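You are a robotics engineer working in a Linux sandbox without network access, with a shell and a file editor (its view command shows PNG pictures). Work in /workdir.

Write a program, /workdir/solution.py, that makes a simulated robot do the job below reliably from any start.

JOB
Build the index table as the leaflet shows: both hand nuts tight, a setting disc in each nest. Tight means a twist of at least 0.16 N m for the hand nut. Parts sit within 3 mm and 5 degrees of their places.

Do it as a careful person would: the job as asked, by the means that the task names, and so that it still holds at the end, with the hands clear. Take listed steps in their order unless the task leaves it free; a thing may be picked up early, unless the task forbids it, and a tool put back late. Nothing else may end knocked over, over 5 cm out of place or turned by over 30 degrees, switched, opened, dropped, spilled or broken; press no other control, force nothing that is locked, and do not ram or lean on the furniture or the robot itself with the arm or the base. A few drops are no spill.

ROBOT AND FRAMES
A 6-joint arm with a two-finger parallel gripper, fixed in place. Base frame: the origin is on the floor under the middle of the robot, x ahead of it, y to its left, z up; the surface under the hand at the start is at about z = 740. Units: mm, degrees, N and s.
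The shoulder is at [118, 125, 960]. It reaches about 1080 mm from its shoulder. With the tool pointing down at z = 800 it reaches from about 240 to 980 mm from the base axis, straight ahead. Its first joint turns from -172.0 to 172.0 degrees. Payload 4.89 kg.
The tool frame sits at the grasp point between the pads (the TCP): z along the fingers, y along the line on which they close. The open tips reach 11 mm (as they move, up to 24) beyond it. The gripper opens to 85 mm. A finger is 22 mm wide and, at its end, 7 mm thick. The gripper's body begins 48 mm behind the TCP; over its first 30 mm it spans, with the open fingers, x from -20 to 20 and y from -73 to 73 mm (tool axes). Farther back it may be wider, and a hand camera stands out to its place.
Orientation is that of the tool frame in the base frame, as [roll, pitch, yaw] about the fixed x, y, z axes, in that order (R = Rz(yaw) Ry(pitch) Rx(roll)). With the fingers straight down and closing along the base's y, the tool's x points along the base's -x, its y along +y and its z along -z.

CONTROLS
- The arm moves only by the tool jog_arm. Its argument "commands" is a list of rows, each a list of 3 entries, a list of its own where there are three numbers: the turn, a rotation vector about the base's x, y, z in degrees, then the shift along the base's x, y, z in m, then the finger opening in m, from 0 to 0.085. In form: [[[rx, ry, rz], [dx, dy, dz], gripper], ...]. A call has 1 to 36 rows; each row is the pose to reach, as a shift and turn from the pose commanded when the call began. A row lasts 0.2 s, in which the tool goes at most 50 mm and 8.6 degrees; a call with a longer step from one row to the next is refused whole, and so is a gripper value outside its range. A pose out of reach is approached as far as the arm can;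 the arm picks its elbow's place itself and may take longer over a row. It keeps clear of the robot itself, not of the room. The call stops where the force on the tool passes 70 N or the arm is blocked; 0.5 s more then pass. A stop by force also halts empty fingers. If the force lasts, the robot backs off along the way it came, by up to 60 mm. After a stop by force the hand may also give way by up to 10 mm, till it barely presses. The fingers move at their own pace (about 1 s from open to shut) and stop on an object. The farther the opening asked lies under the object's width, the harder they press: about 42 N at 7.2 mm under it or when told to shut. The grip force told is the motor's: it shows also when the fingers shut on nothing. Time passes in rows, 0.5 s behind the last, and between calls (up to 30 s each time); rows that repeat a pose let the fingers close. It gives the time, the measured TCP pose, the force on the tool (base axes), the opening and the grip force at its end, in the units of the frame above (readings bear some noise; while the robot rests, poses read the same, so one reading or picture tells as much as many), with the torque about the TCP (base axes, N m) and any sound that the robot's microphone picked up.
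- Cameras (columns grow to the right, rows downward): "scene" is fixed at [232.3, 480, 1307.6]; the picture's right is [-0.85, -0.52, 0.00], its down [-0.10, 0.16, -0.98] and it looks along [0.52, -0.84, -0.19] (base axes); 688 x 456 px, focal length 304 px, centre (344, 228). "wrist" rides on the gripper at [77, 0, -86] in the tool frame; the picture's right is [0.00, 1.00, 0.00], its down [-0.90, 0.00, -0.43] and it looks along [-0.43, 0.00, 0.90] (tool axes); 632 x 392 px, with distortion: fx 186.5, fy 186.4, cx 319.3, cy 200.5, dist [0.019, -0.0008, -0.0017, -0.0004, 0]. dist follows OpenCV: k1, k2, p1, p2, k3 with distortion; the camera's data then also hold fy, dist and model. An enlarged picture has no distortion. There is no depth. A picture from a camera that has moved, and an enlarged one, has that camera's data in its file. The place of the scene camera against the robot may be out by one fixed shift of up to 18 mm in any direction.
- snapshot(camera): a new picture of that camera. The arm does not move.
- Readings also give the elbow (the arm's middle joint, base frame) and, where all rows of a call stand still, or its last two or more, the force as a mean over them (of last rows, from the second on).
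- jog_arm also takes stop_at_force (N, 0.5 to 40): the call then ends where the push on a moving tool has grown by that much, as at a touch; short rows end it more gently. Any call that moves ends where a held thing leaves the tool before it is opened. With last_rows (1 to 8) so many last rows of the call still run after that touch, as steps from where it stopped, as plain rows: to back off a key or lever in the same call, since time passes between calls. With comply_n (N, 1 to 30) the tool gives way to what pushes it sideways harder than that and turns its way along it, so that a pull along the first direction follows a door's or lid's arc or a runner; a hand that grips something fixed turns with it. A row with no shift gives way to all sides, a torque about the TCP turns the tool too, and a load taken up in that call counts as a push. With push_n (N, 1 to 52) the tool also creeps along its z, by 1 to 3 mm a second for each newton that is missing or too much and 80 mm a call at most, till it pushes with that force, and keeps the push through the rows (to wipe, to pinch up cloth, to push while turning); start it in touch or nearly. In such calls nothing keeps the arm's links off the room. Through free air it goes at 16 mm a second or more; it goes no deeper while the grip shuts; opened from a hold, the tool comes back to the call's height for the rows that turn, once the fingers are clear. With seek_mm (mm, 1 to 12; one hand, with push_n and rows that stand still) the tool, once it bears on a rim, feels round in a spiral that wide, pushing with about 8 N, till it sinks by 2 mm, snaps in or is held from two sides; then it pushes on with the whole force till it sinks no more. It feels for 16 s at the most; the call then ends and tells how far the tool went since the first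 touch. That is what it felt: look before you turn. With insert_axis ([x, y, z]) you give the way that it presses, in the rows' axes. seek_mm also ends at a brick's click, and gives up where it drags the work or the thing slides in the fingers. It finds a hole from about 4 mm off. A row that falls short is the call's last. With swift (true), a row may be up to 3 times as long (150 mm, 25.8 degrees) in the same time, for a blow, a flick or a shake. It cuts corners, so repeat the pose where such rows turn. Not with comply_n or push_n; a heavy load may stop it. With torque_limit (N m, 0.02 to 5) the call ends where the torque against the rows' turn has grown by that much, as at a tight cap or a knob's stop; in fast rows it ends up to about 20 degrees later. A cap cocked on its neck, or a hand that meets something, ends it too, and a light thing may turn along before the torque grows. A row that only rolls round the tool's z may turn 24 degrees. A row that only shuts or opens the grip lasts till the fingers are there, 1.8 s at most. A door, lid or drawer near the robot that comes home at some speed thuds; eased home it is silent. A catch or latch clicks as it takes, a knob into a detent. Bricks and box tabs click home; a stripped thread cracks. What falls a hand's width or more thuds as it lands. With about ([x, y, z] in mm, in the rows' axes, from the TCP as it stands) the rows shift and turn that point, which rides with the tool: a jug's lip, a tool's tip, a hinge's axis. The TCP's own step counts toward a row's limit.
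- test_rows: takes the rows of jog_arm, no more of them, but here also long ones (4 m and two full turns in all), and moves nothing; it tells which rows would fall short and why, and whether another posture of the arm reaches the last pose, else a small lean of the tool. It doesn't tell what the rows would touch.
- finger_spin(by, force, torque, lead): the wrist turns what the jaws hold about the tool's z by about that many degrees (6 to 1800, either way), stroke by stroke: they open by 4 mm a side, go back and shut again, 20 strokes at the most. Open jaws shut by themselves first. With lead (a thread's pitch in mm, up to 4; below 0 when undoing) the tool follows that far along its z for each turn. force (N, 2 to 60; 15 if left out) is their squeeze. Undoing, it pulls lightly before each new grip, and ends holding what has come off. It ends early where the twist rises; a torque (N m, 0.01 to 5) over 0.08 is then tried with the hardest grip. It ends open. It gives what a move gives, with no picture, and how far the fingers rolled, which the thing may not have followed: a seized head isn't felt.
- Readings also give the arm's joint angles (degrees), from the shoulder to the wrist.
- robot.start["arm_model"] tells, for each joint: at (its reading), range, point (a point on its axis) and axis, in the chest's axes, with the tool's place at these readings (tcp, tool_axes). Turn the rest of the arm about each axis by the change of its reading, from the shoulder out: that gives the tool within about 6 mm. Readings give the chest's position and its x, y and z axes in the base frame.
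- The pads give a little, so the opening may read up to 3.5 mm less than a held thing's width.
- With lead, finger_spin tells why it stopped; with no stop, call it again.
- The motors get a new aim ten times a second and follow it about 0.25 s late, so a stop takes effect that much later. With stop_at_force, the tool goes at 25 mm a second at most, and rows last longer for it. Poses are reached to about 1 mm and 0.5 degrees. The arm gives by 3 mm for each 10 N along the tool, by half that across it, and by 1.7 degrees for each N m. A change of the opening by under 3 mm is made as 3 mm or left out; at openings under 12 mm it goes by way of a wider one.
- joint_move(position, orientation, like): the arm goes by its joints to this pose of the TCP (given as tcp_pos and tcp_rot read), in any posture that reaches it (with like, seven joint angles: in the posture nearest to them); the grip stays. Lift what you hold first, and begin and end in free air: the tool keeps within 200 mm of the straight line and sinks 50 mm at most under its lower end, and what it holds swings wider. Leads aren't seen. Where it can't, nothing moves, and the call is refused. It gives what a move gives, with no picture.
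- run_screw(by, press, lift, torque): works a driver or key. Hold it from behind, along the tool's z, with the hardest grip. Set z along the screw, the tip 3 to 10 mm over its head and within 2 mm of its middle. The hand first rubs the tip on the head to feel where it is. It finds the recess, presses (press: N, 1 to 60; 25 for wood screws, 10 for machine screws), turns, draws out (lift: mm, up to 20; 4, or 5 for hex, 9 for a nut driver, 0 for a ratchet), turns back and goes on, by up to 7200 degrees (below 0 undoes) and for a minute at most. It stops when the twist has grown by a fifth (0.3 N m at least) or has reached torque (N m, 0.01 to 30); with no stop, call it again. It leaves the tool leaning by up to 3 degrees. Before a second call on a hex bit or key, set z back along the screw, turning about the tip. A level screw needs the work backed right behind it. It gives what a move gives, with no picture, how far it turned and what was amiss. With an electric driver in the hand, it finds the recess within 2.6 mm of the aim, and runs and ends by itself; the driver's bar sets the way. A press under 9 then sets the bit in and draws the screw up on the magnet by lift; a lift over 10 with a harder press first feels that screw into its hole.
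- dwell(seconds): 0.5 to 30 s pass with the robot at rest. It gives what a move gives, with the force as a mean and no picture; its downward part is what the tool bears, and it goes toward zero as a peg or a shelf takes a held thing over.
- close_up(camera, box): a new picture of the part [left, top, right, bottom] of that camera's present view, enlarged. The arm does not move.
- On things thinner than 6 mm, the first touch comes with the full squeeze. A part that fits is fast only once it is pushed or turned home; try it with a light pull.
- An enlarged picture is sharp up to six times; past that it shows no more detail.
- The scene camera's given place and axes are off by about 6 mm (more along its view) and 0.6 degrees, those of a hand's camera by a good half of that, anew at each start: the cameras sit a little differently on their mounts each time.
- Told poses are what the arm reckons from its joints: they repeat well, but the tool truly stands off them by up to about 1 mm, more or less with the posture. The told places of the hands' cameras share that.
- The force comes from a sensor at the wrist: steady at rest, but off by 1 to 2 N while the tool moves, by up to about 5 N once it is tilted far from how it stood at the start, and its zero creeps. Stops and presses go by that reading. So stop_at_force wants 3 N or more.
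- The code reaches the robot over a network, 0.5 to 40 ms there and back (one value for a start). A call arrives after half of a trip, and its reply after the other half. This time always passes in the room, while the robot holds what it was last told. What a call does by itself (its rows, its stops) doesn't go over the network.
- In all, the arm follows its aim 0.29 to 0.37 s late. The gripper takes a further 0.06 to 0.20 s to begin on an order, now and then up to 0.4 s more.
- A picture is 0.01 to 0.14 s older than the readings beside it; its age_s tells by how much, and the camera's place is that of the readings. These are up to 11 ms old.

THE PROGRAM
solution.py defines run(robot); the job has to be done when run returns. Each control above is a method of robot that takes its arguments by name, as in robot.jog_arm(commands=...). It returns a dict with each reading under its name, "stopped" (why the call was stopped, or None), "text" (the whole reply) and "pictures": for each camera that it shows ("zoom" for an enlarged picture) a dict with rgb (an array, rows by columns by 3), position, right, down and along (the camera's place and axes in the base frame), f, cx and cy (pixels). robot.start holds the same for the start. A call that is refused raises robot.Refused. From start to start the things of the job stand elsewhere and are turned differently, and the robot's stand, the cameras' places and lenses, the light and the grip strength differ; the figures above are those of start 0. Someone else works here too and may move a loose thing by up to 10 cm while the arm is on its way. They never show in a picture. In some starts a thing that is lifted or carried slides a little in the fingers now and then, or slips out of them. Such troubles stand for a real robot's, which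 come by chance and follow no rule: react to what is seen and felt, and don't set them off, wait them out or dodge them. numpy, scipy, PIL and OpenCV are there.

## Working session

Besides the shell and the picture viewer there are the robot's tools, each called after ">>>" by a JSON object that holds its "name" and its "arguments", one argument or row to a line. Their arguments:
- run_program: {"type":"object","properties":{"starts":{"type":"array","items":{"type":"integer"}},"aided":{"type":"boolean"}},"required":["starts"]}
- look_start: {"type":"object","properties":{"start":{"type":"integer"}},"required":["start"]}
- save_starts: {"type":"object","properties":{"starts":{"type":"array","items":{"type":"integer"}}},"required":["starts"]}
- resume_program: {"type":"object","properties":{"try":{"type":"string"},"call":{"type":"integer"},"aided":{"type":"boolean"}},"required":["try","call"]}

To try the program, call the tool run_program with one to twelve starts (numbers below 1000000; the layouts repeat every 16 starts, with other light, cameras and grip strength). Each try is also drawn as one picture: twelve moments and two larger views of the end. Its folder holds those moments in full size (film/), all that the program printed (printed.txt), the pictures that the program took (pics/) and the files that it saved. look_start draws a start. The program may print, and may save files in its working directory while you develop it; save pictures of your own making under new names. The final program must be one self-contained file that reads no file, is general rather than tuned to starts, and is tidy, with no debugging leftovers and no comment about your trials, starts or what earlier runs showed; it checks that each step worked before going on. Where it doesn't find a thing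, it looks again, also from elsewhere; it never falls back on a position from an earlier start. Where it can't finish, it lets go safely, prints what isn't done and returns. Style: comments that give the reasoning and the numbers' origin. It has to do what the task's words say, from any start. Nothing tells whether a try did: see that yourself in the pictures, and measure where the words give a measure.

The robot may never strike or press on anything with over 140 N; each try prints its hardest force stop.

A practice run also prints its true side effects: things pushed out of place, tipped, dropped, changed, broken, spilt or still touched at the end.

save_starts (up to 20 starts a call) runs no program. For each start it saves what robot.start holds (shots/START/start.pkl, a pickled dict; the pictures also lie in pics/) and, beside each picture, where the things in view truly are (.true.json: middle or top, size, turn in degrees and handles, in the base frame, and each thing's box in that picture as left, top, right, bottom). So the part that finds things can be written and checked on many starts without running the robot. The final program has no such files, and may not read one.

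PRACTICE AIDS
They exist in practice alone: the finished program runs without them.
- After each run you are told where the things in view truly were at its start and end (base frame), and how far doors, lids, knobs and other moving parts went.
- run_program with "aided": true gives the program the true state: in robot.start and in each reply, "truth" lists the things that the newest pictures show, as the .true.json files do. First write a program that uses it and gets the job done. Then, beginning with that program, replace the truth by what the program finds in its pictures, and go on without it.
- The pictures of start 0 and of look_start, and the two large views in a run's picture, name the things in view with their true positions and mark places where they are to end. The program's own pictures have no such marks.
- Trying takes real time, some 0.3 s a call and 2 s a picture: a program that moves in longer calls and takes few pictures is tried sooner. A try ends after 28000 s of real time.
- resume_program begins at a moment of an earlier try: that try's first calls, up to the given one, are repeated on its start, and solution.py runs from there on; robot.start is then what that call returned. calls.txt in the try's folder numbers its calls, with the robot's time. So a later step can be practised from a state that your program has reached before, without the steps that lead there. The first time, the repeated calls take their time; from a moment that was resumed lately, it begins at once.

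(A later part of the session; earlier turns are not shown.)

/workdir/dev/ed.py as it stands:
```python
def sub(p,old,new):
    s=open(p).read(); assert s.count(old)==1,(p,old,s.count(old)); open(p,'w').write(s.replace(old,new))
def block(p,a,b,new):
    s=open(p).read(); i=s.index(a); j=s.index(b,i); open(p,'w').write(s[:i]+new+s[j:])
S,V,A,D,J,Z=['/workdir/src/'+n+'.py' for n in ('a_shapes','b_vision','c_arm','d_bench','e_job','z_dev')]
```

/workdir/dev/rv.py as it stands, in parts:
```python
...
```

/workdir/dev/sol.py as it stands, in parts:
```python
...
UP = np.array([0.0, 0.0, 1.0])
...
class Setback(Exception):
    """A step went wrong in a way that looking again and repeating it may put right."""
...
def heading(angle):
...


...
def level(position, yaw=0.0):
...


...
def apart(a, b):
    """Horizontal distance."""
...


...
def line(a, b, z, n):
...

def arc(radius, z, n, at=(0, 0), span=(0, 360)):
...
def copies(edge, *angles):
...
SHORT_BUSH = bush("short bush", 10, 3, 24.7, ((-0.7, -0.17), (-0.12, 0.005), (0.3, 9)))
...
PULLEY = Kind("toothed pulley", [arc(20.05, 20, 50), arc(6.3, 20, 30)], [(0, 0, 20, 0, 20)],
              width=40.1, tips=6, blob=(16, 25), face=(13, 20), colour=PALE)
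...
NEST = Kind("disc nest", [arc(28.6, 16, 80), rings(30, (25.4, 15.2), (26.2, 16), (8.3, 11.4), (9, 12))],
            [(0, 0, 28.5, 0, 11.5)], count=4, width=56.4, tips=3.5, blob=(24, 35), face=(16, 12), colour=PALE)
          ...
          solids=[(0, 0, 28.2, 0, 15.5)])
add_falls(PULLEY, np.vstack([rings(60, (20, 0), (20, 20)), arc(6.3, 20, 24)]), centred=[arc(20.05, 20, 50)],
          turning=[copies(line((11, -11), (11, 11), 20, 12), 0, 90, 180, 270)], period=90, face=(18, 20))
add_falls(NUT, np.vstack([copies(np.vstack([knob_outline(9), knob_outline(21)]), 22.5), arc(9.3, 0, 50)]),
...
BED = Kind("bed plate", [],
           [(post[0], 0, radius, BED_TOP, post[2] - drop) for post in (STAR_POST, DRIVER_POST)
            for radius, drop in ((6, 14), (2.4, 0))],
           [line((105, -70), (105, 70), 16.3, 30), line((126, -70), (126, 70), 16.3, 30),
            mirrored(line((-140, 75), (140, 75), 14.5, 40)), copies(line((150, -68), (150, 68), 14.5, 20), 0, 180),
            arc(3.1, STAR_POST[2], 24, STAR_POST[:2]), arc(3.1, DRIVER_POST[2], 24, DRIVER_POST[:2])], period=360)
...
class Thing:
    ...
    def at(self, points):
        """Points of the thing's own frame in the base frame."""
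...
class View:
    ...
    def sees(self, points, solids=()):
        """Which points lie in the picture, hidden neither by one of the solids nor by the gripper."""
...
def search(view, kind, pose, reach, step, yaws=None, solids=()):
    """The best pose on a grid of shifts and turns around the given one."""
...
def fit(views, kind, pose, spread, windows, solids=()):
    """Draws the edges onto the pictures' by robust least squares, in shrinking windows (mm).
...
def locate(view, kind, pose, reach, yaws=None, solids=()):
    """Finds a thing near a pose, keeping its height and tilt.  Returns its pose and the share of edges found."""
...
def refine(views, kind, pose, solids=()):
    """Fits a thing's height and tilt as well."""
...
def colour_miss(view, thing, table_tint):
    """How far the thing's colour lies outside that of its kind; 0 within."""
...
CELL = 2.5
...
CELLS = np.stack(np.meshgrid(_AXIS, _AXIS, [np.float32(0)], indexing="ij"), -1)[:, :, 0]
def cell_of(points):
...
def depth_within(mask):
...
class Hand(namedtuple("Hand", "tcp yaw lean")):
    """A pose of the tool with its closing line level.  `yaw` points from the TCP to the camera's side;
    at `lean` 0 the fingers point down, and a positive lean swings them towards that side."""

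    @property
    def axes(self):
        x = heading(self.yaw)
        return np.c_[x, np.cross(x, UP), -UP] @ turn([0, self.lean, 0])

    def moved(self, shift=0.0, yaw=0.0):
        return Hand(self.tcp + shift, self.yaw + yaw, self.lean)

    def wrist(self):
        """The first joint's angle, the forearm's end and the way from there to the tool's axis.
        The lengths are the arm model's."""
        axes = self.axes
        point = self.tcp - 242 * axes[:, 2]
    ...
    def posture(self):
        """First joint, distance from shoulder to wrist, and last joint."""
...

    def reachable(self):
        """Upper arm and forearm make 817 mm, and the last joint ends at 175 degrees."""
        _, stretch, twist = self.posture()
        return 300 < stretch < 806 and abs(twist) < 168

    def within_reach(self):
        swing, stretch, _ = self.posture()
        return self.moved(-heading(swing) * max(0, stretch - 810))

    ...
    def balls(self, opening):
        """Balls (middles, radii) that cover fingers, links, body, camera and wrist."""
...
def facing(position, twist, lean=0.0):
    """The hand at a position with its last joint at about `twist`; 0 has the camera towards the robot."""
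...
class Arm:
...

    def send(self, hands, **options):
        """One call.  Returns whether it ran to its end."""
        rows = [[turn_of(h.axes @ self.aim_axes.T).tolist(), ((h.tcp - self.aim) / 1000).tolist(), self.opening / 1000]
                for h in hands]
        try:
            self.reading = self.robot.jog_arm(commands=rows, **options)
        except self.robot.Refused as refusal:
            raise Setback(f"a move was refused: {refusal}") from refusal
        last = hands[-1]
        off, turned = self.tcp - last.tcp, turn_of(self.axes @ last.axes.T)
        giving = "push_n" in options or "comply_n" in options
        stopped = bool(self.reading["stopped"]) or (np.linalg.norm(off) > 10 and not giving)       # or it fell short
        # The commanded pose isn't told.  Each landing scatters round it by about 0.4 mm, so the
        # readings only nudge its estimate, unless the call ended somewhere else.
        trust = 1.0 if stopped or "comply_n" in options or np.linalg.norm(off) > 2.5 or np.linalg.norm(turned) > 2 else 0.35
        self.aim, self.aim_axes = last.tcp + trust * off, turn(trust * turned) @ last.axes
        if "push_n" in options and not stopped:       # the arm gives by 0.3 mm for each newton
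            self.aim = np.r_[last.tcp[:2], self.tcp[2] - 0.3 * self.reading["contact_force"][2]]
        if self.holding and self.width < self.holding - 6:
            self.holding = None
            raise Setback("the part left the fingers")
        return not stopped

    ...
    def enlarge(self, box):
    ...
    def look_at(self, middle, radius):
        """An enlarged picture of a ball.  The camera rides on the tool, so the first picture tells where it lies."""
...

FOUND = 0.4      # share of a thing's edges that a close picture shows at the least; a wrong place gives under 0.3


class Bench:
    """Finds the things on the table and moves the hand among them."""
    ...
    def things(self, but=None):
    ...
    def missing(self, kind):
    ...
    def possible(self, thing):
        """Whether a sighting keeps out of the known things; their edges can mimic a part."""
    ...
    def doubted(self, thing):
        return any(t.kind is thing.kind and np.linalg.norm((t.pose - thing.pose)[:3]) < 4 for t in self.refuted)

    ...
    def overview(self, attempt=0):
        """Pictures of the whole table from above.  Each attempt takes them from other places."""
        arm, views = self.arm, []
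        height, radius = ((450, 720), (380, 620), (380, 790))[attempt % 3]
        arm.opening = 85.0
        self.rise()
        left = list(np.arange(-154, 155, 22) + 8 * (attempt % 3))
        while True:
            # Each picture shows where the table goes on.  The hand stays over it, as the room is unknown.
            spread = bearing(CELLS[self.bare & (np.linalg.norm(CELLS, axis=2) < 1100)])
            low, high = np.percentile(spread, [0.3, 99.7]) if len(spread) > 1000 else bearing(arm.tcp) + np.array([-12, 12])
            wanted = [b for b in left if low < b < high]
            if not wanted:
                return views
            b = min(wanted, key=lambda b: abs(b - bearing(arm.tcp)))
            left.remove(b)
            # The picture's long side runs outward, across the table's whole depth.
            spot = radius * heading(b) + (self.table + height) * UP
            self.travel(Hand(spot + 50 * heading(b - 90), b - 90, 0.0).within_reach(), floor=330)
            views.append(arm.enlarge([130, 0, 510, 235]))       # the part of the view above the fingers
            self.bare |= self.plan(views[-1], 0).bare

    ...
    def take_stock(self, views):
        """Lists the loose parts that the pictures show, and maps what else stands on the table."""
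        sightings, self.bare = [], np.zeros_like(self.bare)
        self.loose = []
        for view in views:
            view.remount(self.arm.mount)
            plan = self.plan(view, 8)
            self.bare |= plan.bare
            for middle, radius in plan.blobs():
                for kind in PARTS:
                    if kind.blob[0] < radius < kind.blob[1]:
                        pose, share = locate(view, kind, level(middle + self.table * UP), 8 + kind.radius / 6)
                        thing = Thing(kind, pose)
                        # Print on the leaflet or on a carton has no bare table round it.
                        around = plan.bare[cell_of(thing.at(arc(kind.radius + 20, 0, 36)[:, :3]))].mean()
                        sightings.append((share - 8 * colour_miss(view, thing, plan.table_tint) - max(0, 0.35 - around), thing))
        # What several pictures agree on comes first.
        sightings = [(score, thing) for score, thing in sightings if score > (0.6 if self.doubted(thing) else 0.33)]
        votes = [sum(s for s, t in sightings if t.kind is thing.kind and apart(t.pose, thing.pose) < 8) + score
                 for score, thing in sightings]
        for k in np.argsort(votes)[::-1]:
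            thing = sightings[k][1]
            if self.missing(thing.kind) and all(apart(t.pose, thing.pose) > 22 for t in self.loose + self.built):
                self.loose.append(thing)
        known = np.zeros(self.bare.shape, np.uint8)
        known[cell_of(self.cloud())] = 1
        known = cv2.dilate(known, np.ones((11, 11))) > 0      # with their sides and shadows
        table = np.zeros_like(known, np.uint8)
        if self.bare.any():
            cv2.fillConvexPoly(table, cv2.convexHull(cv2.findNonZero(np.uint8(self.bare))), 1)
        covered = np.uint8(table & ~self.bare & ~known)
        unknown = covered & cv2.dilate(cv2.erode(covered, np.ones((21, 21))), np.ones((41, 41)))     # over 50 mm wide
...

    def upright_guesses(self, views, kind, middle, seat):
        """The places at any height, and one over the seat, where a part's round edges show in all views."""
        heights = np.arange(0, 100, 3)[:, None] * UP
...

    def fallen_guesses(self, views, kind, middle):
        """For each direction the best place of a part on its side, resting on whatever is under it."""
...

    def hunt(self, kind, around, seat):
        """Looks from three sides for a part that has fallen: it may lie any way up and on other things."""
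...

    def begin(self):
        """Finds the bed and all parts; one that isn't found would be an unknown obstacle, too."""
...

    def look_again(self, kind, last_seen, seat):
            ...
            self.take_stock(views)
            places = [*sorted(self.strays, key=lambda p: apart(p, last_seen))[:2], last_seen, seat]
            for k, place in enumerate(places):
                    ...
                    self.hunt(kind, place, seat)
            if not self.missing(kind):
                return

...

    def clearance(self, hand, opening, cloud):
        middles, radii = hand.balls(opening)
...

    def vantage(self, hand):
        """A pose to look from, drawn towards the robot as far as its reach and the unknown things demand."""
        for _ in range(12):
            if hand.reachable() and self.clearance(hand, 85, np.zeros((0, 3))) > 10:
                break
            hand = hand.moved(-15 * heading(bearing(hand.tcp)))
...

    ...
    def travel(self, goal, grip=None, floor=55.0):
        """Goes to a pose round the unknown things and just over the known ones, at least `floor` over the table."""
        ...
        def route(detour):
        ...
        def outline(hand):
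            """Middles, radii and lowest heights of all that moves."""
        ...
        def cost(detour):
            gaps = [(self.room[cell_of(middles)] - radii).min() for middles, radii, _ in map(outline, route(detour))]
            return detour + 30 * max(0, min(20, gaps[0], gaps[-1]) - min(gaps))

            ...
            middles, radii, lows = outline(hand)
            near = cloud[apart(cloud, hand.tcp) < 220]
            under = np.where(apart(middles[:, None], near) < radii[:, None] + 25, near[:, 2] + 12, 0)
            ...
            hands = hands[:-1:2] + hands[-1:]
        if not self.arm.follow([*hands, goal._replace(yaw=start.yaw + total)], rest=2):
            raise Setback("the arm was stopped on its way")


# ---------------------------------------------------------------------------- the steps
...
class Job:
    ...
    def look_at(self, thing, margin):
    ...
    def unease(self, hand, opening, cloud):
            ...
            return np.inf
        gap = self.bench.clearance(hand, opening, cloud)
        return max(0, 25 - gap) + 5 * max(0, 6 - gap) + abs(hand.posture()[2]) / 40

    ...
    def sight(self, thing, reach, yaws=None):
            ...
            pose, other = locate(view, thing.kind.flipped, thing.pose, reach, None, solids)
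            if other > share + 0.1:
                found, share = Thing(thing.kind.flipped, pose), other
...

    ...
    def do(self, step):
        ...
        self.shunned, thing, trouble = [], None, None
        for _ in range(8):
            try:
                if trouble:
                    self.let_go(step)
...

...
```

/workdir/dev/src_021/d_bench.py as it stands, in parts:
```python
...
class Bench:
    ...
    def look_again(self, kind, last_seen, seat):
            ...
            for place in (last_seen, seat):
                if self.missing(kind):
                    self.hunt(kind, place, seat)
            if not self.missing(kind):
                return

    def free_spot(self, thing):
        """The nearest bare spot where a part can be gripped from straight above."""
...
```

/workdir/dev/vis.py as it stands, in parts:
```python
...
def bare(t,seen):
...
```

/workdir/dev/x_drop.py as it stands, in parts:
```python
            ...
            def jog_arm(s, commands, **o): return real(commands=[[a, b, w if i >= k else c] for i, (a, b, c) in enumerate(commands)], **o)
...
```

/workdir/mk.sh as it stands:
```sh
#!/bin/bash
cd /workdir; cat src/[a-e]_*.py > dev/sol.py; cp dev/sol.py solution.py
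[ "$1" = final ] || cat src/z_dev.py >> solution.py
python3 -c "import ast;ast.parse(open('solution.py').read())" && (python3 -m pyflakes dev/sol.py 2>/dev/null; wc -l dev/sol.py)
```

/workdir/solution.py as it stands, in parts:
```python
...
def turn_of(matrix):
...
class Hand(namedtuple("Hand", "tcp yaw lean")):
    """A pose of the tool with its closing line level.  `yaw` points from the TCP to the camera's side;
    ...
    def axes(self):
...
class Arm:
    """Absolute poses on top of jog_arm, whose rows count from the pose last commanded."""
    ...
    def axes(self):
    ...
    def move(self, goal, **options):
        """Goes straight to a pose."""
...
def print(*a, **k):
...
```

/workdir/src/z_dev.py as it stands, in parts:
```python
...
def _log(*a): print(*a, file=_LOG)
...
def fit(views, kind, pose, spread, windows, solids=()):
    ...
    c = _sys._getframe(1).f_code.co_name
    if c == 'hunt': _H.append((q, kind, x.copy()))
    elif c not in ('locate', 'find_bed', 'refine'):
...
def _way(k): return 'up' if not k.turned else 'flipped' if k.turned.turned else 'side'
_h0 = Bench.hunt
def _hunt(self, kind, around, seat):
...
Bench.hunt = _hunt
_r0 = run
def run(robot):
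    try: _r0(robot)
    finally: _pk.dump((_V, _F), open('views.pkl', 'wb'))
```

View /tmp/m.png

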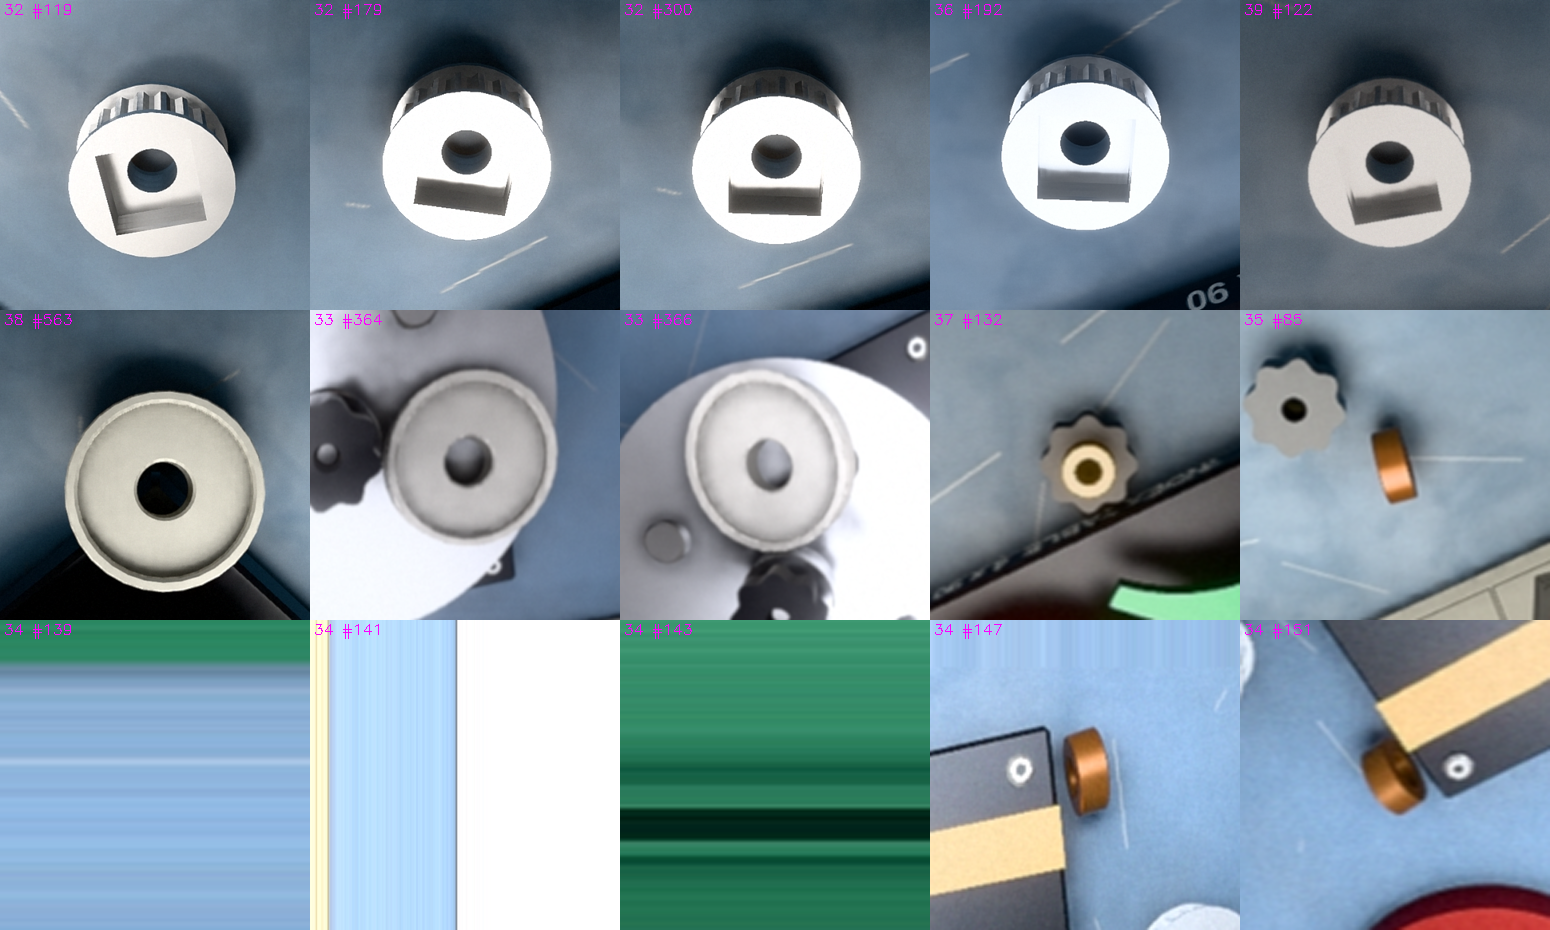

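```bash
cd /workdir; cat > dev/x_q.py <<'E'

def _run(robot):
    arm = Arm(robot)
    goal = Hand(np.array([-178., -596, 1120]), 168., 0.)
    print('joints', robot.start.get('joint_angles') or [l for l in robot.start['text'].split('\n') if 'joint' in l])
    print(robot.start['text'][-700:])
    h = arm.hand; rows = [[turn_of(g.axes @ h.axes.T).tolist(), ((g.tcp - h.tcp) / 1000).tolist(), 0.085] for g in [goal]]
    print(robot.test_rows(commands=rows)['text'][:600])
    print(arm.move(goal), arm.tcp, arm.reading['text'][:500])
_r0 = _run
E
./mk.sh; cat dev/x_q.py >> solution.py
```

```text
1525 dev/sol.py
```

>>> {"name": "resume_program", "arguments": {
  "try": "023_start32",
  "call": 30
}}

```text
start 32: the program crashed; ended at 61 s after 0 calls; force stops 0; side effects: none; picture: runs/024_start32/film.png
truly, at the start (base frame, mm): bed plate middle [569.0, -499.0, 788.0], turned -135.0 degrees; short bush middle [418.0, -468.0, 745.0], turned -4.0 degrees; tall bush middle [525.0, -370.0, 748.0], turned 145.0 degrees; driver wheel middle [278.0, -668.0, 759.0], turned -130.0 degrees; star wheel middle [420.0, -814.0, 755.0], turned -38.0 degrees; toothed pulley middle [619.0, -663.0, 750.0], turned -164.0 degrees; dial plate middle [714.0, -206.0, 753.0], turned -17.0 degrees; disc nest middle [924.0, -320.0, 748.0], turned -65.0 degrees; setting disc middle [180.0, -769.0, 746.0], turned 38.0 degrees; disc nest middle [909.0, -84.0, 748.0], turned -22.0 degrees; setting disc middle [461.0, -954.0, 746.0], turned 161.0 degrees; disc nest middle [949.0, -184.0, 748.0], turned -151.0 degrees; setting disc middle [205.0, -879.0, 746.0], turned -129.0 degrees; disc nest middle [937.0, -499.0, 748.0], turned -10.0 degrees; setting disc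 middle [361.0, -942.0, 746.0], turned 30.0 degrees; hand nut middle [459.0, -420.0, 750.0], turned 65.0 degrees
truly, at the end (base frame, mm): bed plate middle [569.0, -499.0, 788.0], turned -135.0 degrees; short bush middle [418.0, -468.0, 745.0], turned -4.0 degrees; tall bush middle [525.0, -370.0, 748.0], turned 145.0 degrees; driver wheel middle [278.0, -668.0, 759.0], turned -130.0 degrees; star wheel middle [420.0, -814.0, 755.0], turned -38.0 degrees; toothed pulley middle [619.0, -663.0, 750.0], turned -164.0 degrees; dial plate middle [714.0, -206.0, 753.0], turned -17.0 degrees; disc nest middle [924.0, -320.0, 748.0], turned -65.0 degrees; setting disc middle [180.0, -769.0, 746.0], turned 38.0 degrees; disc nest middle [909.0, -84.0, 748.0], turned -22.0 degrees; setting disc middle [461.0, -954.0, 746.0], turned 161.0 degrees; disc nest middle [949.0, -184.0, 748.0], turned -151.0 degrees; setting disc middle [205.0, -879.0, 746.0], turned -129.0 degrees; disc nest middle [937.0, -499.0, 748.0], turned -10.0 degrees; setting disc middle [361.0, -942.0, 746.0], turned 30.0 degrees; hand nut middle [459.0, -420.0, 750.0], turned 65.0 degrees
Traceback (most recent call last):
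  File "solution.py", line 1589, in run
    try: _r0(robot)
         ~~~^^^^^^^
  File "solution.py", line 1593, in _run
    arm = Arm(robot)
  File "solution.py", line 571, in __init__
    self.wide = self.view(robot.start["pictures"]["wrist"])
                          ~~~~~~~~~~~~~~~~~~~~~~~^^^^^^^^^
KeyError: 'wrist'
```

```bash
cd /workdir; cat > solution.py <<'E'
def run(robot):
    print(robot.start['text'][-900:])
    print(robot.test_rows(commands=[[[0, 0, -14.5], [-0.156, 0.015, 0], 0.085]])['text'][:600])
    r = robot.jog_arm(commands=[[[0, 0, -14.5 * k / 5], [-0.156 * k / 5, 0.015 * k / 5, 0], 0.085] for k in range(1, 6)])
    print(r['text'][:600])
E
```

```text
(no output)
```

>>> {"name": "resume_program", "arguments": {
  "try": "023_start32",
  "call": 30
}}

```text
start 32: the program ran to its end; ended at 62 s after 2 calls; force stops 0; side effects: none; picture: runs/025_start32/film.png
truly, at the start (base frame, mm): bed plate middle [569.0, -499.0, 788.0], turned -135.0 degrees; short bush middle [418.0, -468.0, 745.0], turned -4.0 degrees; tall bush middle [525.0, -370.0, 748.0], turned 145.0 degrees; driver wheel middle [278.0, -668.0, 759.0], turned -130.0 degrees; star wheel middle [420.0, -814.0, 755.0], turned -38.0 degrees; toothed pulley middle [619.0, -663.0, 750.0], turned -164.0 degrees; dial plate middle [714.0, -206.0, 753.0], turned -17.0 degrees; disc nest middle [924.0, -320.0, 748.0], turned -65.0 degrees; setting disc middle [180.0, -769.0, 746.0], turned 38.0 degrees; disc nest middle [909.0, -84.0, 748.0], turned -22.0 degrees; setting disc middle [461.0, -954.0, 746.0], turned 161.0 degrees; disc nest middle [949.0, -184.0, 748.0], turned -151.0 degrees; setting disc middle [205.0, -879.0, 746.0], turned -129.0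 degrees; disc nest middle [937.0, -499.0, 748.0], turned -10.0 degrees; setting disc middle [361.0, -942.0, 746.0], turned 30.0 degrees; hand nut middle [459.0, -420.0, 750.0], turned 65.0 degrees
truly, at the end (base frame, mm): bed plate middle [569.0, -499.0, 788.0], turned -135.0 degrees; short bush middle [418.0, -468.0, 745.0], turned -4.0 degrees; tall bush middle [525.0, -370.0, 748.0], turned 145.0 degrees; driver wheel middle [278.0, -668.0, 759.0], turned -130.0 degrees; star wheel middle [420.0, -814.0, 755.0], turned -38.0 degrees; toothed pulley middle [619.0, -663.0, 750.0], turned -164.0 degrees; dial plate middle [714.0, -206.0, 753.0], turned -17.0 degrees; disc nest middle [924.0, -320.0, 748.0], turned -65.0 degrees; setting disc middle [180.0, -769.0, 746.0], turned 38.0 degrees; disc nest middle [909.0, -84.0, 748.0], turned -22.0 degrees; setting disc middle [461.0, -954.0, 746.0], turned 161.0 degrees; disc nest middle [949.0, -184.0, 748.0], turned -151.0 degrees; setting disc middle [205.0, -879.0, 746.0], turned -129.0 degrees; disc nest middle [937.0, -499.0, 748.0], turned -10.0 degrees; setting disc middle [361.0, -942.0, 746.0], turned 30.0 degrees; hand nut middle [459.0, -420.0, 750.0], turned 65.0 degrees
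time_s: 61.0
tcp_pos: [-22.0, -611.2, 1120.6]
tcp_rot: [180.0, 0.2, -177.5]
contact_force: [0.5, -0.1, -0.4]
wrist_torque: [0.01, 0.07, 0.01]
gripper_width: 85.0
grasp_force: 0.1
joint angles: [-110.3, 15.1, 0.0, 76.1, 91.0, 89.8, -112.8]
elbow: [28.0, -106.0, 1370.1]
out of reach, approached as far as the arm can: row 4 (row 4: the arm would meet the robot's body; short by 38.0 mm and 4.0 degrees)
joints allow a turn about the tool's z of: [280.0, -60.0]
chest position: [-0.1, -0.1, 960.0]
chest axes: [[1.0, -0.0001, 0.0], [0.0001, 1.0, 0.0], [0.0, 0.0, 1.0]]
would fall short: row 1 (row 1: the arm would meet the robot's body; short by 157.0 mm and 15.0 degrees; no clear posture reaches the last pose from here)
time_s: 61.9
tcp_pos: [-21.9, -611.2, 1120.6]
tcp_rot: [180.0, 0.2, -177.4]
contact_force: [0.4, 0.1, -0.2]
wrist_torque: [-0.03, 0.06, 0.01]
gripper_width: 85.0
grasp_force: 0.1
joint angles: [-110.2, 15.1, 0.0, 76.0, 91.0, 89.8, -112.8]
elbow: [28.0, -106.0, 1370.1]
out of reach, approached as far as the arm can: row 1 (row 1: the arm would meet the robot's body; short by 31.0 mm and 3.0 degrees)
joints allow a turn about the tool's z of: [280.0, -60.0]
chest position: [-0.1, -0.1, 960.0]
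chest axes: [[1.0, 0.0, 0.0], [0.0, 1.0, 0.0], [0.0, 0.0, 1.0]]
```

```bash
cd /workdir; ./mk.sh final; cat >> solution.py <<'E'

def run(robot):
    import re
    tcp = np.array(robot.start['tcp_pos']); axes = Rotation.from_euler("xyz", robot.start['tcp_rot'], degrees=True).as_matrix()
    for r, z in ((450, 770), (600, 770), (750, 770), (880, 770), (500, 930), (750, 930), (620, 1120), (720, 1190), (790, 1120)):
        hands = [facing(r * heading(b) + z * UP, -60) for b in np.arange(-70, -135, -2.5)]
        t = robot.test_rows(commands=[[turn_of(h.axes @ axes.T).tolist(), ((h.tcp - tcp) / 1000).tolist(), 0.085] for h in hands])['text']
        m = re.search(r'row (\d+)', t)
        print(r, z, (round(hands[int(m.group(1)) - 1].posture()[0]), t[t.find('(') :][:50]) if m else t[:40])
E
```

```text
1525 dev/sol.py
```

>>> {"name": "resume_program", "arguments": {
  "try": "023_start32",
  "call": 30
}}

```text
start 32: the program ran to its end; ended at 61 s after 9 calls; force stops 0; side effects: none; picture: runs/026_start32/film.png
truly, at the start (base frame, mm): bed plate middle [569.0, -499.0, 788.0], turned -135.0 degrees; short bush middle [418.0, -468.0, 745.0], turned -4.0 degrees; tall bush middle [525.0, -370.0, 748.0], turned 145.0 degrees; driver wheel middle [278.0, -668.0, 759.0], turned -130.0 degrees; star wheel middle [420.0, -814.0, 755.0], turned -38.0 degrees; toothed pulley middle [619.0, -663.0, 750.0], turned -164.0 degrees; dial plate middle [714.0, -206.0, 753.0], turned -17.0 degrees; disc nest middle [924.0, -320.0, 748.0], turned -65.0 degrees; setting disc middle [180.0, -769.0, 746.0], turned 38.0 degrees; disc nest middle [909.0, -84.0, 748.0], turned -22.0 degrees; setting disc middle [461.0, -954.0, 746.0], turned 161.0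 degrees; disc nest middle [949.0, -184.0, 748.0], turned -151.0 degrees; setting disc middle [205.0, -879.0, 746.0], turned -129.0 degrees; disc nest middle [937.0, -499.0, 748.0], turned -10.0 degrees; setting disc middle [361.0, -942.0, 746.0], turned 30.0 degrees; hand nut middle [459.0, -420.0, 750.0], turned 65.0 degrees
truly, at the end (base frame, mm): bed plate middle [569.0, -499.0, 788.0], turned -135.0 degrees; short bush middle [418.0, -468.0, 745.0], turned -4.0 degrees; tall bush middle [525.0, -370.0, 748.0], turned 145.0 degrees; driver wheel middle [278.0, -668.0, 759.0], turned -130.0 degrees; star wheel middle [420.0, -814.0, 755.0], turned -38.0 degrees; toothed pulley middle [619.0, -663.0, 750.0], turned -164.0 degrees; dial plate middle [714.0, -206.0, 753.0], turned -17.0 degrees; disc nest middle [924.0, -320.0, 748.0], turned -65.0 degrees; setting disc middle [180.0, -769.0, 746.0], turned 38.0 degrees; disc nest middle [909.0, -84.0, 748.0], turned -22.0 degrees; setting disc middle [461.0, -954.0, 746.0], turned 161.0 degrees; disc nest middle [949.0, -184.0, 748.0], turned -151.0 degrees; setting disc middle [205.0, -879.0, 746.0], turned -129.0 degrees; disc nest middle [937.0, -499.0, 748.0], turned -10.0 degrees; setting disc middle [361.0, -942.0, 746.0], turned 30.0 degrees; hand nut middle [459.0, -420.0, 750.0], turned 65.0 degrees
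450 770 (-112, "(row 8: the arm would meet the robot's body; short")
600 770 (-116, "(row 12: the arm would meet the robot's body; shor")
750 770 every row is in reach
880 770 every row is in reach
500 930 (-117, "(row 11: the arm would meet the robot's body; shor")
750 930 (-117, "(row 14: the arm would meet the robot's body; shor")
620 1120 (-110, "(row 10: the arm would meet the robot's body; shor")
720 1190 (-115, "(row 13: the arm would meet the robot's body; shor")
790 1120 (-140, '(row 24: joint 3 at its end (1 is at the shoulder)')
```

```bash
cd /workdir; PYTHONPATH=dev python3 - <<'E'
from ed import *
sub(S,"""centred=[arc(20.05, 20, 50)],
          turning=[copies(line((11, -11), (11, 11), 20, 12), 0, 90, 180, 270)], period=90, face=(18, 20))""",
"""
          centred=[arc(20.05, 20, 40), arc(6.3, 12, 40)], face=(18, 20), solids=[(0, 0, 20, 0, 12)])""")
s=open(S).read().replace("arc(6.3, 20, 24)]), \n","arc(6.3, 20, 24)]),\n"); open(S,'w').write(s)
block(A,"    def reachable(self):","    def within_reach",'''    def reachable(self):
        """Upper arm and forearm make 817 mm, the last joint ends at 175 degrees, and with the first one
        past -115 the arm meets the robot's body."""
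        swing, stretch, twist = self.posture()
        return 300 < stretch < 806 and abs(twist) < 168 and swing > -114

''')
sub(A,"""        trust = 1.0 if stopped or "comply_n" in options or np.linalg.norm(off) > 2.5 or np.linalg.norm(turned) > 2 else 0.35
""","""        wandered = stopped or "comply_n" in options or "seek_mm" in options
        trust = 1.0 if wandered or np.linalg.norm(off) > 2.5 or np.linalg.norm(turned) > 2 else 0.35
""")
sub(A,"""        if "push_n" in options and not stopped:       # the arm gives by 0.3 mm for each newton
            self.aim = np.r_[last.tcp[:2], self.tcp[2] - 0.3 * self.reading["contact_force"][2]]
""","""        if "push_n" in options and not stopped:       # the arm gives by 0.3 mm for each newton
            self.aim = np.r_[(self.aim if wandered else last.tcp)[:2], self.tcp[2] - 0.3 * self.force[2]]
""")
sub(A,"""    def send(self, hands""","""    @property
    def force(self):
        return np.array(self.reading["contact_force"], float)

    def send(self, hands""")
sub(D,"left = list(np.arange(-154, 155, 22) + 8 * (attempt % 3))","left = list(np.arange(-86, 155, 22) + 7 * (attempt % 3))      # bearings; further right is the robot's body")
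sub(D,"np.linalg.norm((t.pose - thing.pose)[:3]) < 4 for","np.linalg.norm((t.pose - thing.pose)[:3]) < 10 for")
sub(D,"""        sightings, self.bare = [], np.zeros_like(self.bare)
        self.loose = []""","""        sightings, self.loose, self.bare = [], [], np.zeros_like(self.bare)""")
sub(D,'''Lists the loose parts that the pictures show, and maps what else stands on the table.''','''Lists the loose parts that the pictures show.''')
block(D,"        known = np.zeros(self.bare.shape, np.uint8)","    def upright_guesses",'''        self.map_table()

    def map_table(self):
        """Whatever covers the table and isn't a known thing is an obstacle if it is large, else a stray."""
        known, table = np.zeros((2, *self.bare.shape), np.uint8)
        known[cell_of(self.cloud())] = 1
        known = cv2.dilate(known, np.ones((11, 11))) > 0      # with their sides and shadows
        if self.bare.any():
            cv2.fillConvexPoly(table, cv2.convexHull(cv2.findNonZero(np.uint8(self.bare))), 1)
        self.bare = (self.bare | known) & (table > 0)
        covered = np.uint8(table & ~self.bare)
        unknown = covered & cv2.dilate(cv2.erode(covered, np.ones((21, 21))), np.ones((41, 41)))     # over 50 mm wide
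        self.room = depth_within(unknown == 0) - depth_within(unknown)
        small = cv2.morphologyEx(covered - unknown, cv2.MORPH_OPEN, np.ones((3, 3)))
        _, labels, stats, _ = cv2.connectedComponentsWithStats(small)
        spots = [CELLS[labels == k].mean(0) for k in np.flatnonzero(np.abs(stats[:, 4] * CELL ** 2 - 2100) < 2000)]
        self.strays = [spot for spot in spots if self.bare[cell_of(spot + arc(45, 0, 36)[:, :3])].mean() > 0.6]

''')
block(D,"    def hunt(self","    def begin(",'''    def identify(self, views, kind, middle, seat, table_tint):
        """The best score and sighting of a part in pictures from several sides."""
        guesses = list(self.upright_guesses(views, kind, middle, seat))
        if kind.on_side:
            guesses += self.fallen_guesses(views, kind.on_side, middle)
        found, solids = [(0, None)], self.solids()
        for way_up, guess in guesses:
            for slant in (0, 15):
                spread = [5, 5, 5, 5 * bool(way_up.period), slant, slant]
                pose, share = fit(views, way_up, guess, spread, (3, 3, 2, 2, 1.2, 0.8, 0.5, 0.35, 0.35), solids)
                thing = Thing(way_up, pose)
                # A slant lets the edges settle on the wrong chamfers, so it has to fit clearly better.
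                score = share - 0.12 * bool(slant) - 8 * min(colour_miss(view, thing, table_tint) for view in views)
                if self.possible(thing):
                    found.append((score - 0.2 * self.doubted(thing), thing))
        return max(found, key=lambda f: f[0])

    def hunt(self, kind, places, seat):
        """Looks from three sides for a part that has fallen: it may lie any way up and on other things."""
        arm, best = self.arm, (FOUND, None)
        for k, place in enumerate(places):
            if best[0] > SURE or any(apart(place, other) < 40 for other in places[:k]):
                continue
            middle, views = np.r_[place[:2], self.table], []
            for twist in (-100, 0, 100):
                hand = facing(middle + 190 * UP, twist)
                self.travel(self.vantage(hand.moved(-15 * heading(hand.yaw))), floor=140)
                views.append(arm.look_at(middle + 40 * UP, 140))
            table_tint = arm.enlarge([130, 0, 510, 235]).table_tint(self.blueness)
            best = max(best, self.identify(views, kind, middle, seat, table_tint), key=lambda f: f[0])
        if best[1]:
            self.loose.append(best[1])
            self.map_table()

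''')
block(D,"            places = [*sorted(self.strays","            if not self.missing(kind):\n                return",'''            if self.missing(kind):
                # A part close against the bed doesn't show as a stray, so later rounds take in its ends and sides.
                near = [[last_seen, seat], *([self.bed.at(way * side) for way in (1, -1)]
                                             for side in np.array([[150, 0, 0], [0, 90, 0]]))][attempt]
                self.hunt(kind, sorted([*near, *self.strays], key=lambda p: apart(p, last_seen))[:5], seat)
''')
sub(D,"""a wrong place gives under 0.3
""","""a wrong place gives under 0.3
SURE = 0.6       # a share that clutter doesn't reach by chance
""")
sub(D,"if score > (0.6 if self.doubted(thing) else 0.33)]","if score > (SURE if self.doubted(thing) else 0.33)]")
block(D,"    def clearance(self","    def vantage(",'''    def leeway(self, middles, radii):
        """How far some balls keep from the unknown things, whose height isn't known either."""
        return (self.room[cell_of(middles)] - radii).min()

    def clearances(self, hand, opening, cloud):
        """How far the hand keeps from the unknown things and from the known ones."""
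        middles, radii = hand.balls(opening)
        cloud = cloud[apart(cloud, hand.tcp) < 320]
        above = np.maximum(0, middles[:, None, 2] - cloud[:, 2])
        gaps = np.hypot(apart(middles[:, None], cloud), above).min(1, initial=1000) - radii
        return self.leeway(middles, radii), gaps.min()

''')
sub(D,"self.clearance(hand, 85, np.zeros((0, 3))) > 10","self.leeway(*hand.balls(85)) > 10")
sub(D,"gaps = [(self.room[cell_of(middles)] - radii).min() for middles, radii, _ in map(outline, route(detour))]","gaps = [self.leeway(*outline(hand)[:2]) for hand in route(detour)]")
sub(D,"near = cloud[apart(cloud, hand.tcp) < 220]","near = cloud[apart(cloud, hand.tcp) < 320]")
sub(D,"""rest=2):
            raise Setback("the arm was stopped on its way")""","""rest=2):
            raise Setback("the arm was stopped on its way")
        if np.linalg.norm(self.arm.force) > 12:
            raise Setback("the hand met something on its way")""")
sub(J,"""        gap = self.bench.clearance(hand, opening, cloud)
        return max(0, 25 - gap) + 5 * max(0, 6 - gap) + abs(hand.posture()[2]) / 40""","""        gaps = self.bench.clearances(hand, opening, cloud)
        return sum(max(0, 25 - gap) + 5 * max(0, 6 - gap) for gap in gaps) + abs(hand.posture()[2]) / 40""")
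sub(J,"            if other > share + 0.1:","            if other > max(share + 0.1, SURE):")
sub(J,"        for _ in range(8):\n            try:\n                if trouble:","        for _ in range(12):\n            try:\n                if trouble:")
sub(Z,"if c == 'hunt': _H","if c == 'identify': _H")
block(Z,"_h0 = Bench.hunt","_r0 = run\n",'''_h0 = Bench.identify; _I = []
def _hunt(self, views, kind, middle, seat, tt):
    _H.clear(); s, t = _h0(self, views, kind, middle, seat, tt)
    _I.append(([v.n for v in views], kind.name, middle, seat, tt, self.table, self.bed.pose.copy(), [(t.kind.name, t.pose.copy()) for t in self.built + self.loose]))
    _log('>>> hunt #%d at' % views[0].n, np.round(middle[:2]), 'best %.2f' % s, *((_way(t.kind), np.round(t.pose - level(self.table * UP))) if t else ()))
    return s, t
Bench.identify = _hunt
''')
sub(Z,"finally: _pk.dump((_V, _F), open('views.pkl', 'wb'))","finally: _pk.dump((_V, _F), open('views.pkl', 'wb')); _pk.dump(_I, open('hunts.pkl', 'wb'))")
E
./mk.sh; cat > dev/t6.py <<'E'
from rv import *
def way(k): return 'up' if not k.turned else 'flipped' if k.turned.turned else 'side'
for run,ns in (('023_start32',(100,119,179,300)),('023_start36',(-1,)),('023_start39',(-1,))):
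    L,V,F=views(run)
    for n in ns:
        n=V[n][0] if n<0 else n; pr=[f for f in F if f[0]==n][0][2]
        print(run,n,[round(float(locate(L[n],k,pr,15)[1]),2) for k in (PULLEY,PULLEY.flipped)], refine([L[n]],PULLEY.flipped,locate(L[n],PULLEY.flipped,pr,15)[0]))
class FA: pass
def bench(run,F,table=None):
    b=Bench.__new__(Bench); cal=[f for f in F if f[1]=='bed plate'][0][3]
    b.bed=Thing(BED,cal[:6].copy()); b.table=cal[2]; b.loose=[]; b.built=[]; b.refuted=[]; return b
import sol
f0=sol.fit; H=[]
def fit2(views,kind,*a):
    x,q=f0(views,kind,*a); H.append((q,kind,x)); return x,q
sol.fit=fit2
for run,ns,kind,mid,true in (('023_start34',(147,149,151),SHORT_BUSH,(437,-498),(319,-493)),('023_start35',(83,85,87),SHORT_BUSH,(508,-631),(507,-632)),('023_start33',(362,364,366),NEST,(590,-510),(632,-532))):
    L,V,F=views(run); b=bench(run,F); vs=[L[n] for n in ns]; H.clear()
    import time; t0=time.time()
    s,t=b.identify(vs,kind,np.r_[mid,b.table],np.r_[mid,0,0,0,0],L[ns[-1]+1].table_tint())
    print(run,round(s,2),way(t.kind),t.pose,'%.1fs'%(time.time()-t0),[v.sees(np.array([[*true,b.table+15]]))[0] for v in vs])
    for q,k,x in sorted([h for h in H if apart(h[2],np.array(true))<12],key=lambda h:-h[0])[:6]: print('   ',round(q,2),way(k),x,b.possible(Thing(k,x)))
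E
cd dev; python3 t6.py
```

```text
1550 dev/sol.py
023_start32 100 [0.98, 0.27] (array([ 619.21, -665.98,  744.12,    0.  ,   -2.25,   -0.14]), np.float32(0.52574))
023_start32 119 [0.72, 0.68] (array([ 668.21, -617.38,  740.31,    0.  ,    0.26,    1.64]), np.float32(0.8045446))
023_start32 179 [0.72, 0.7] (array([ 403.14, -472.12,  739.93,    0.  ,    1.43,    0.28]), np.float32(0.7774805))
023_start32 300 [0.67, 0.72] (array([ 400.69, -474.43,  740.04,    0.  ,    1.44,    0.69]), np.float32(0.81533754))
023_start36 192 [0.24, 0.75] (array([ 362.33, -469.26,  740.23,    0.  ,    1.66,    0.73]), np.float32(0.8045327))
023_start39 122 [0.26, 0.76] (array([ 312.84, -445.06,  740.3 ,    0.  ,   -0.1 ,   -0.24]), np.float32(0.75912005))
023_start34 0.47 up [ 512.59 -422.37  763.93    0.      0.      0.  ] 15.9s [np.True_, np.True_, np.True_]
    0.37 up [ 322.62 -487.98  746.5     0.     -7.92    1.29] True
    0.3 up [ 323.05 -488.56  745.58    0.      0.      0.  ] True
023_start35 0.34 up [ 506.85 -631.94  744.93    0.      0.      0.  ] 15.5s [np.True_, np.True_, np.True_]
    0.34 up [ 506.53 -632.27  745.08    0.     -2.56    1.58] True
    0.34 up [ 506.85 -631.94  744.93    0.      0.      0.  ] True
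    0.3 up [ 502.62 -626.83  746.45    0.      0.      0.  ] True
    0.26 up [ 501.99 -625.24  752.23    0.      1.09    1.01] True
    0.24 up [ 500.99 -622.93  740.37    0.      0.52    3.46] True
    0.21 up [ 499.98 -623.24  739.91    0.      0.      0.  ] True
023_start33 0.69 flipped [ 536.51 -554.59  800.08    0.      0.      0.  ] 25.6s [np.True_, np.True_, np.True_]
    0.69 flipped [ 632.26 -532.7   805.55    0.     -9.39   -3.98] True
    0.67 flipped [ 631.74 -529.43  805.17    0.      3.68   -1.34] True
    0.63 up [ 632.41 -532.4   810.27    0.     -9.67   -5.84] True
    0.62 up [ 632.36 -532.54  810.47    0.     -9.8    -5.79] True
    0.6 flipped [ 631.23 -530.04  805.21    0.      0.      0.  ] True
    0.57 flipped [ 630.9  -530.02  806.19    0.      0.      0.  ] True
```

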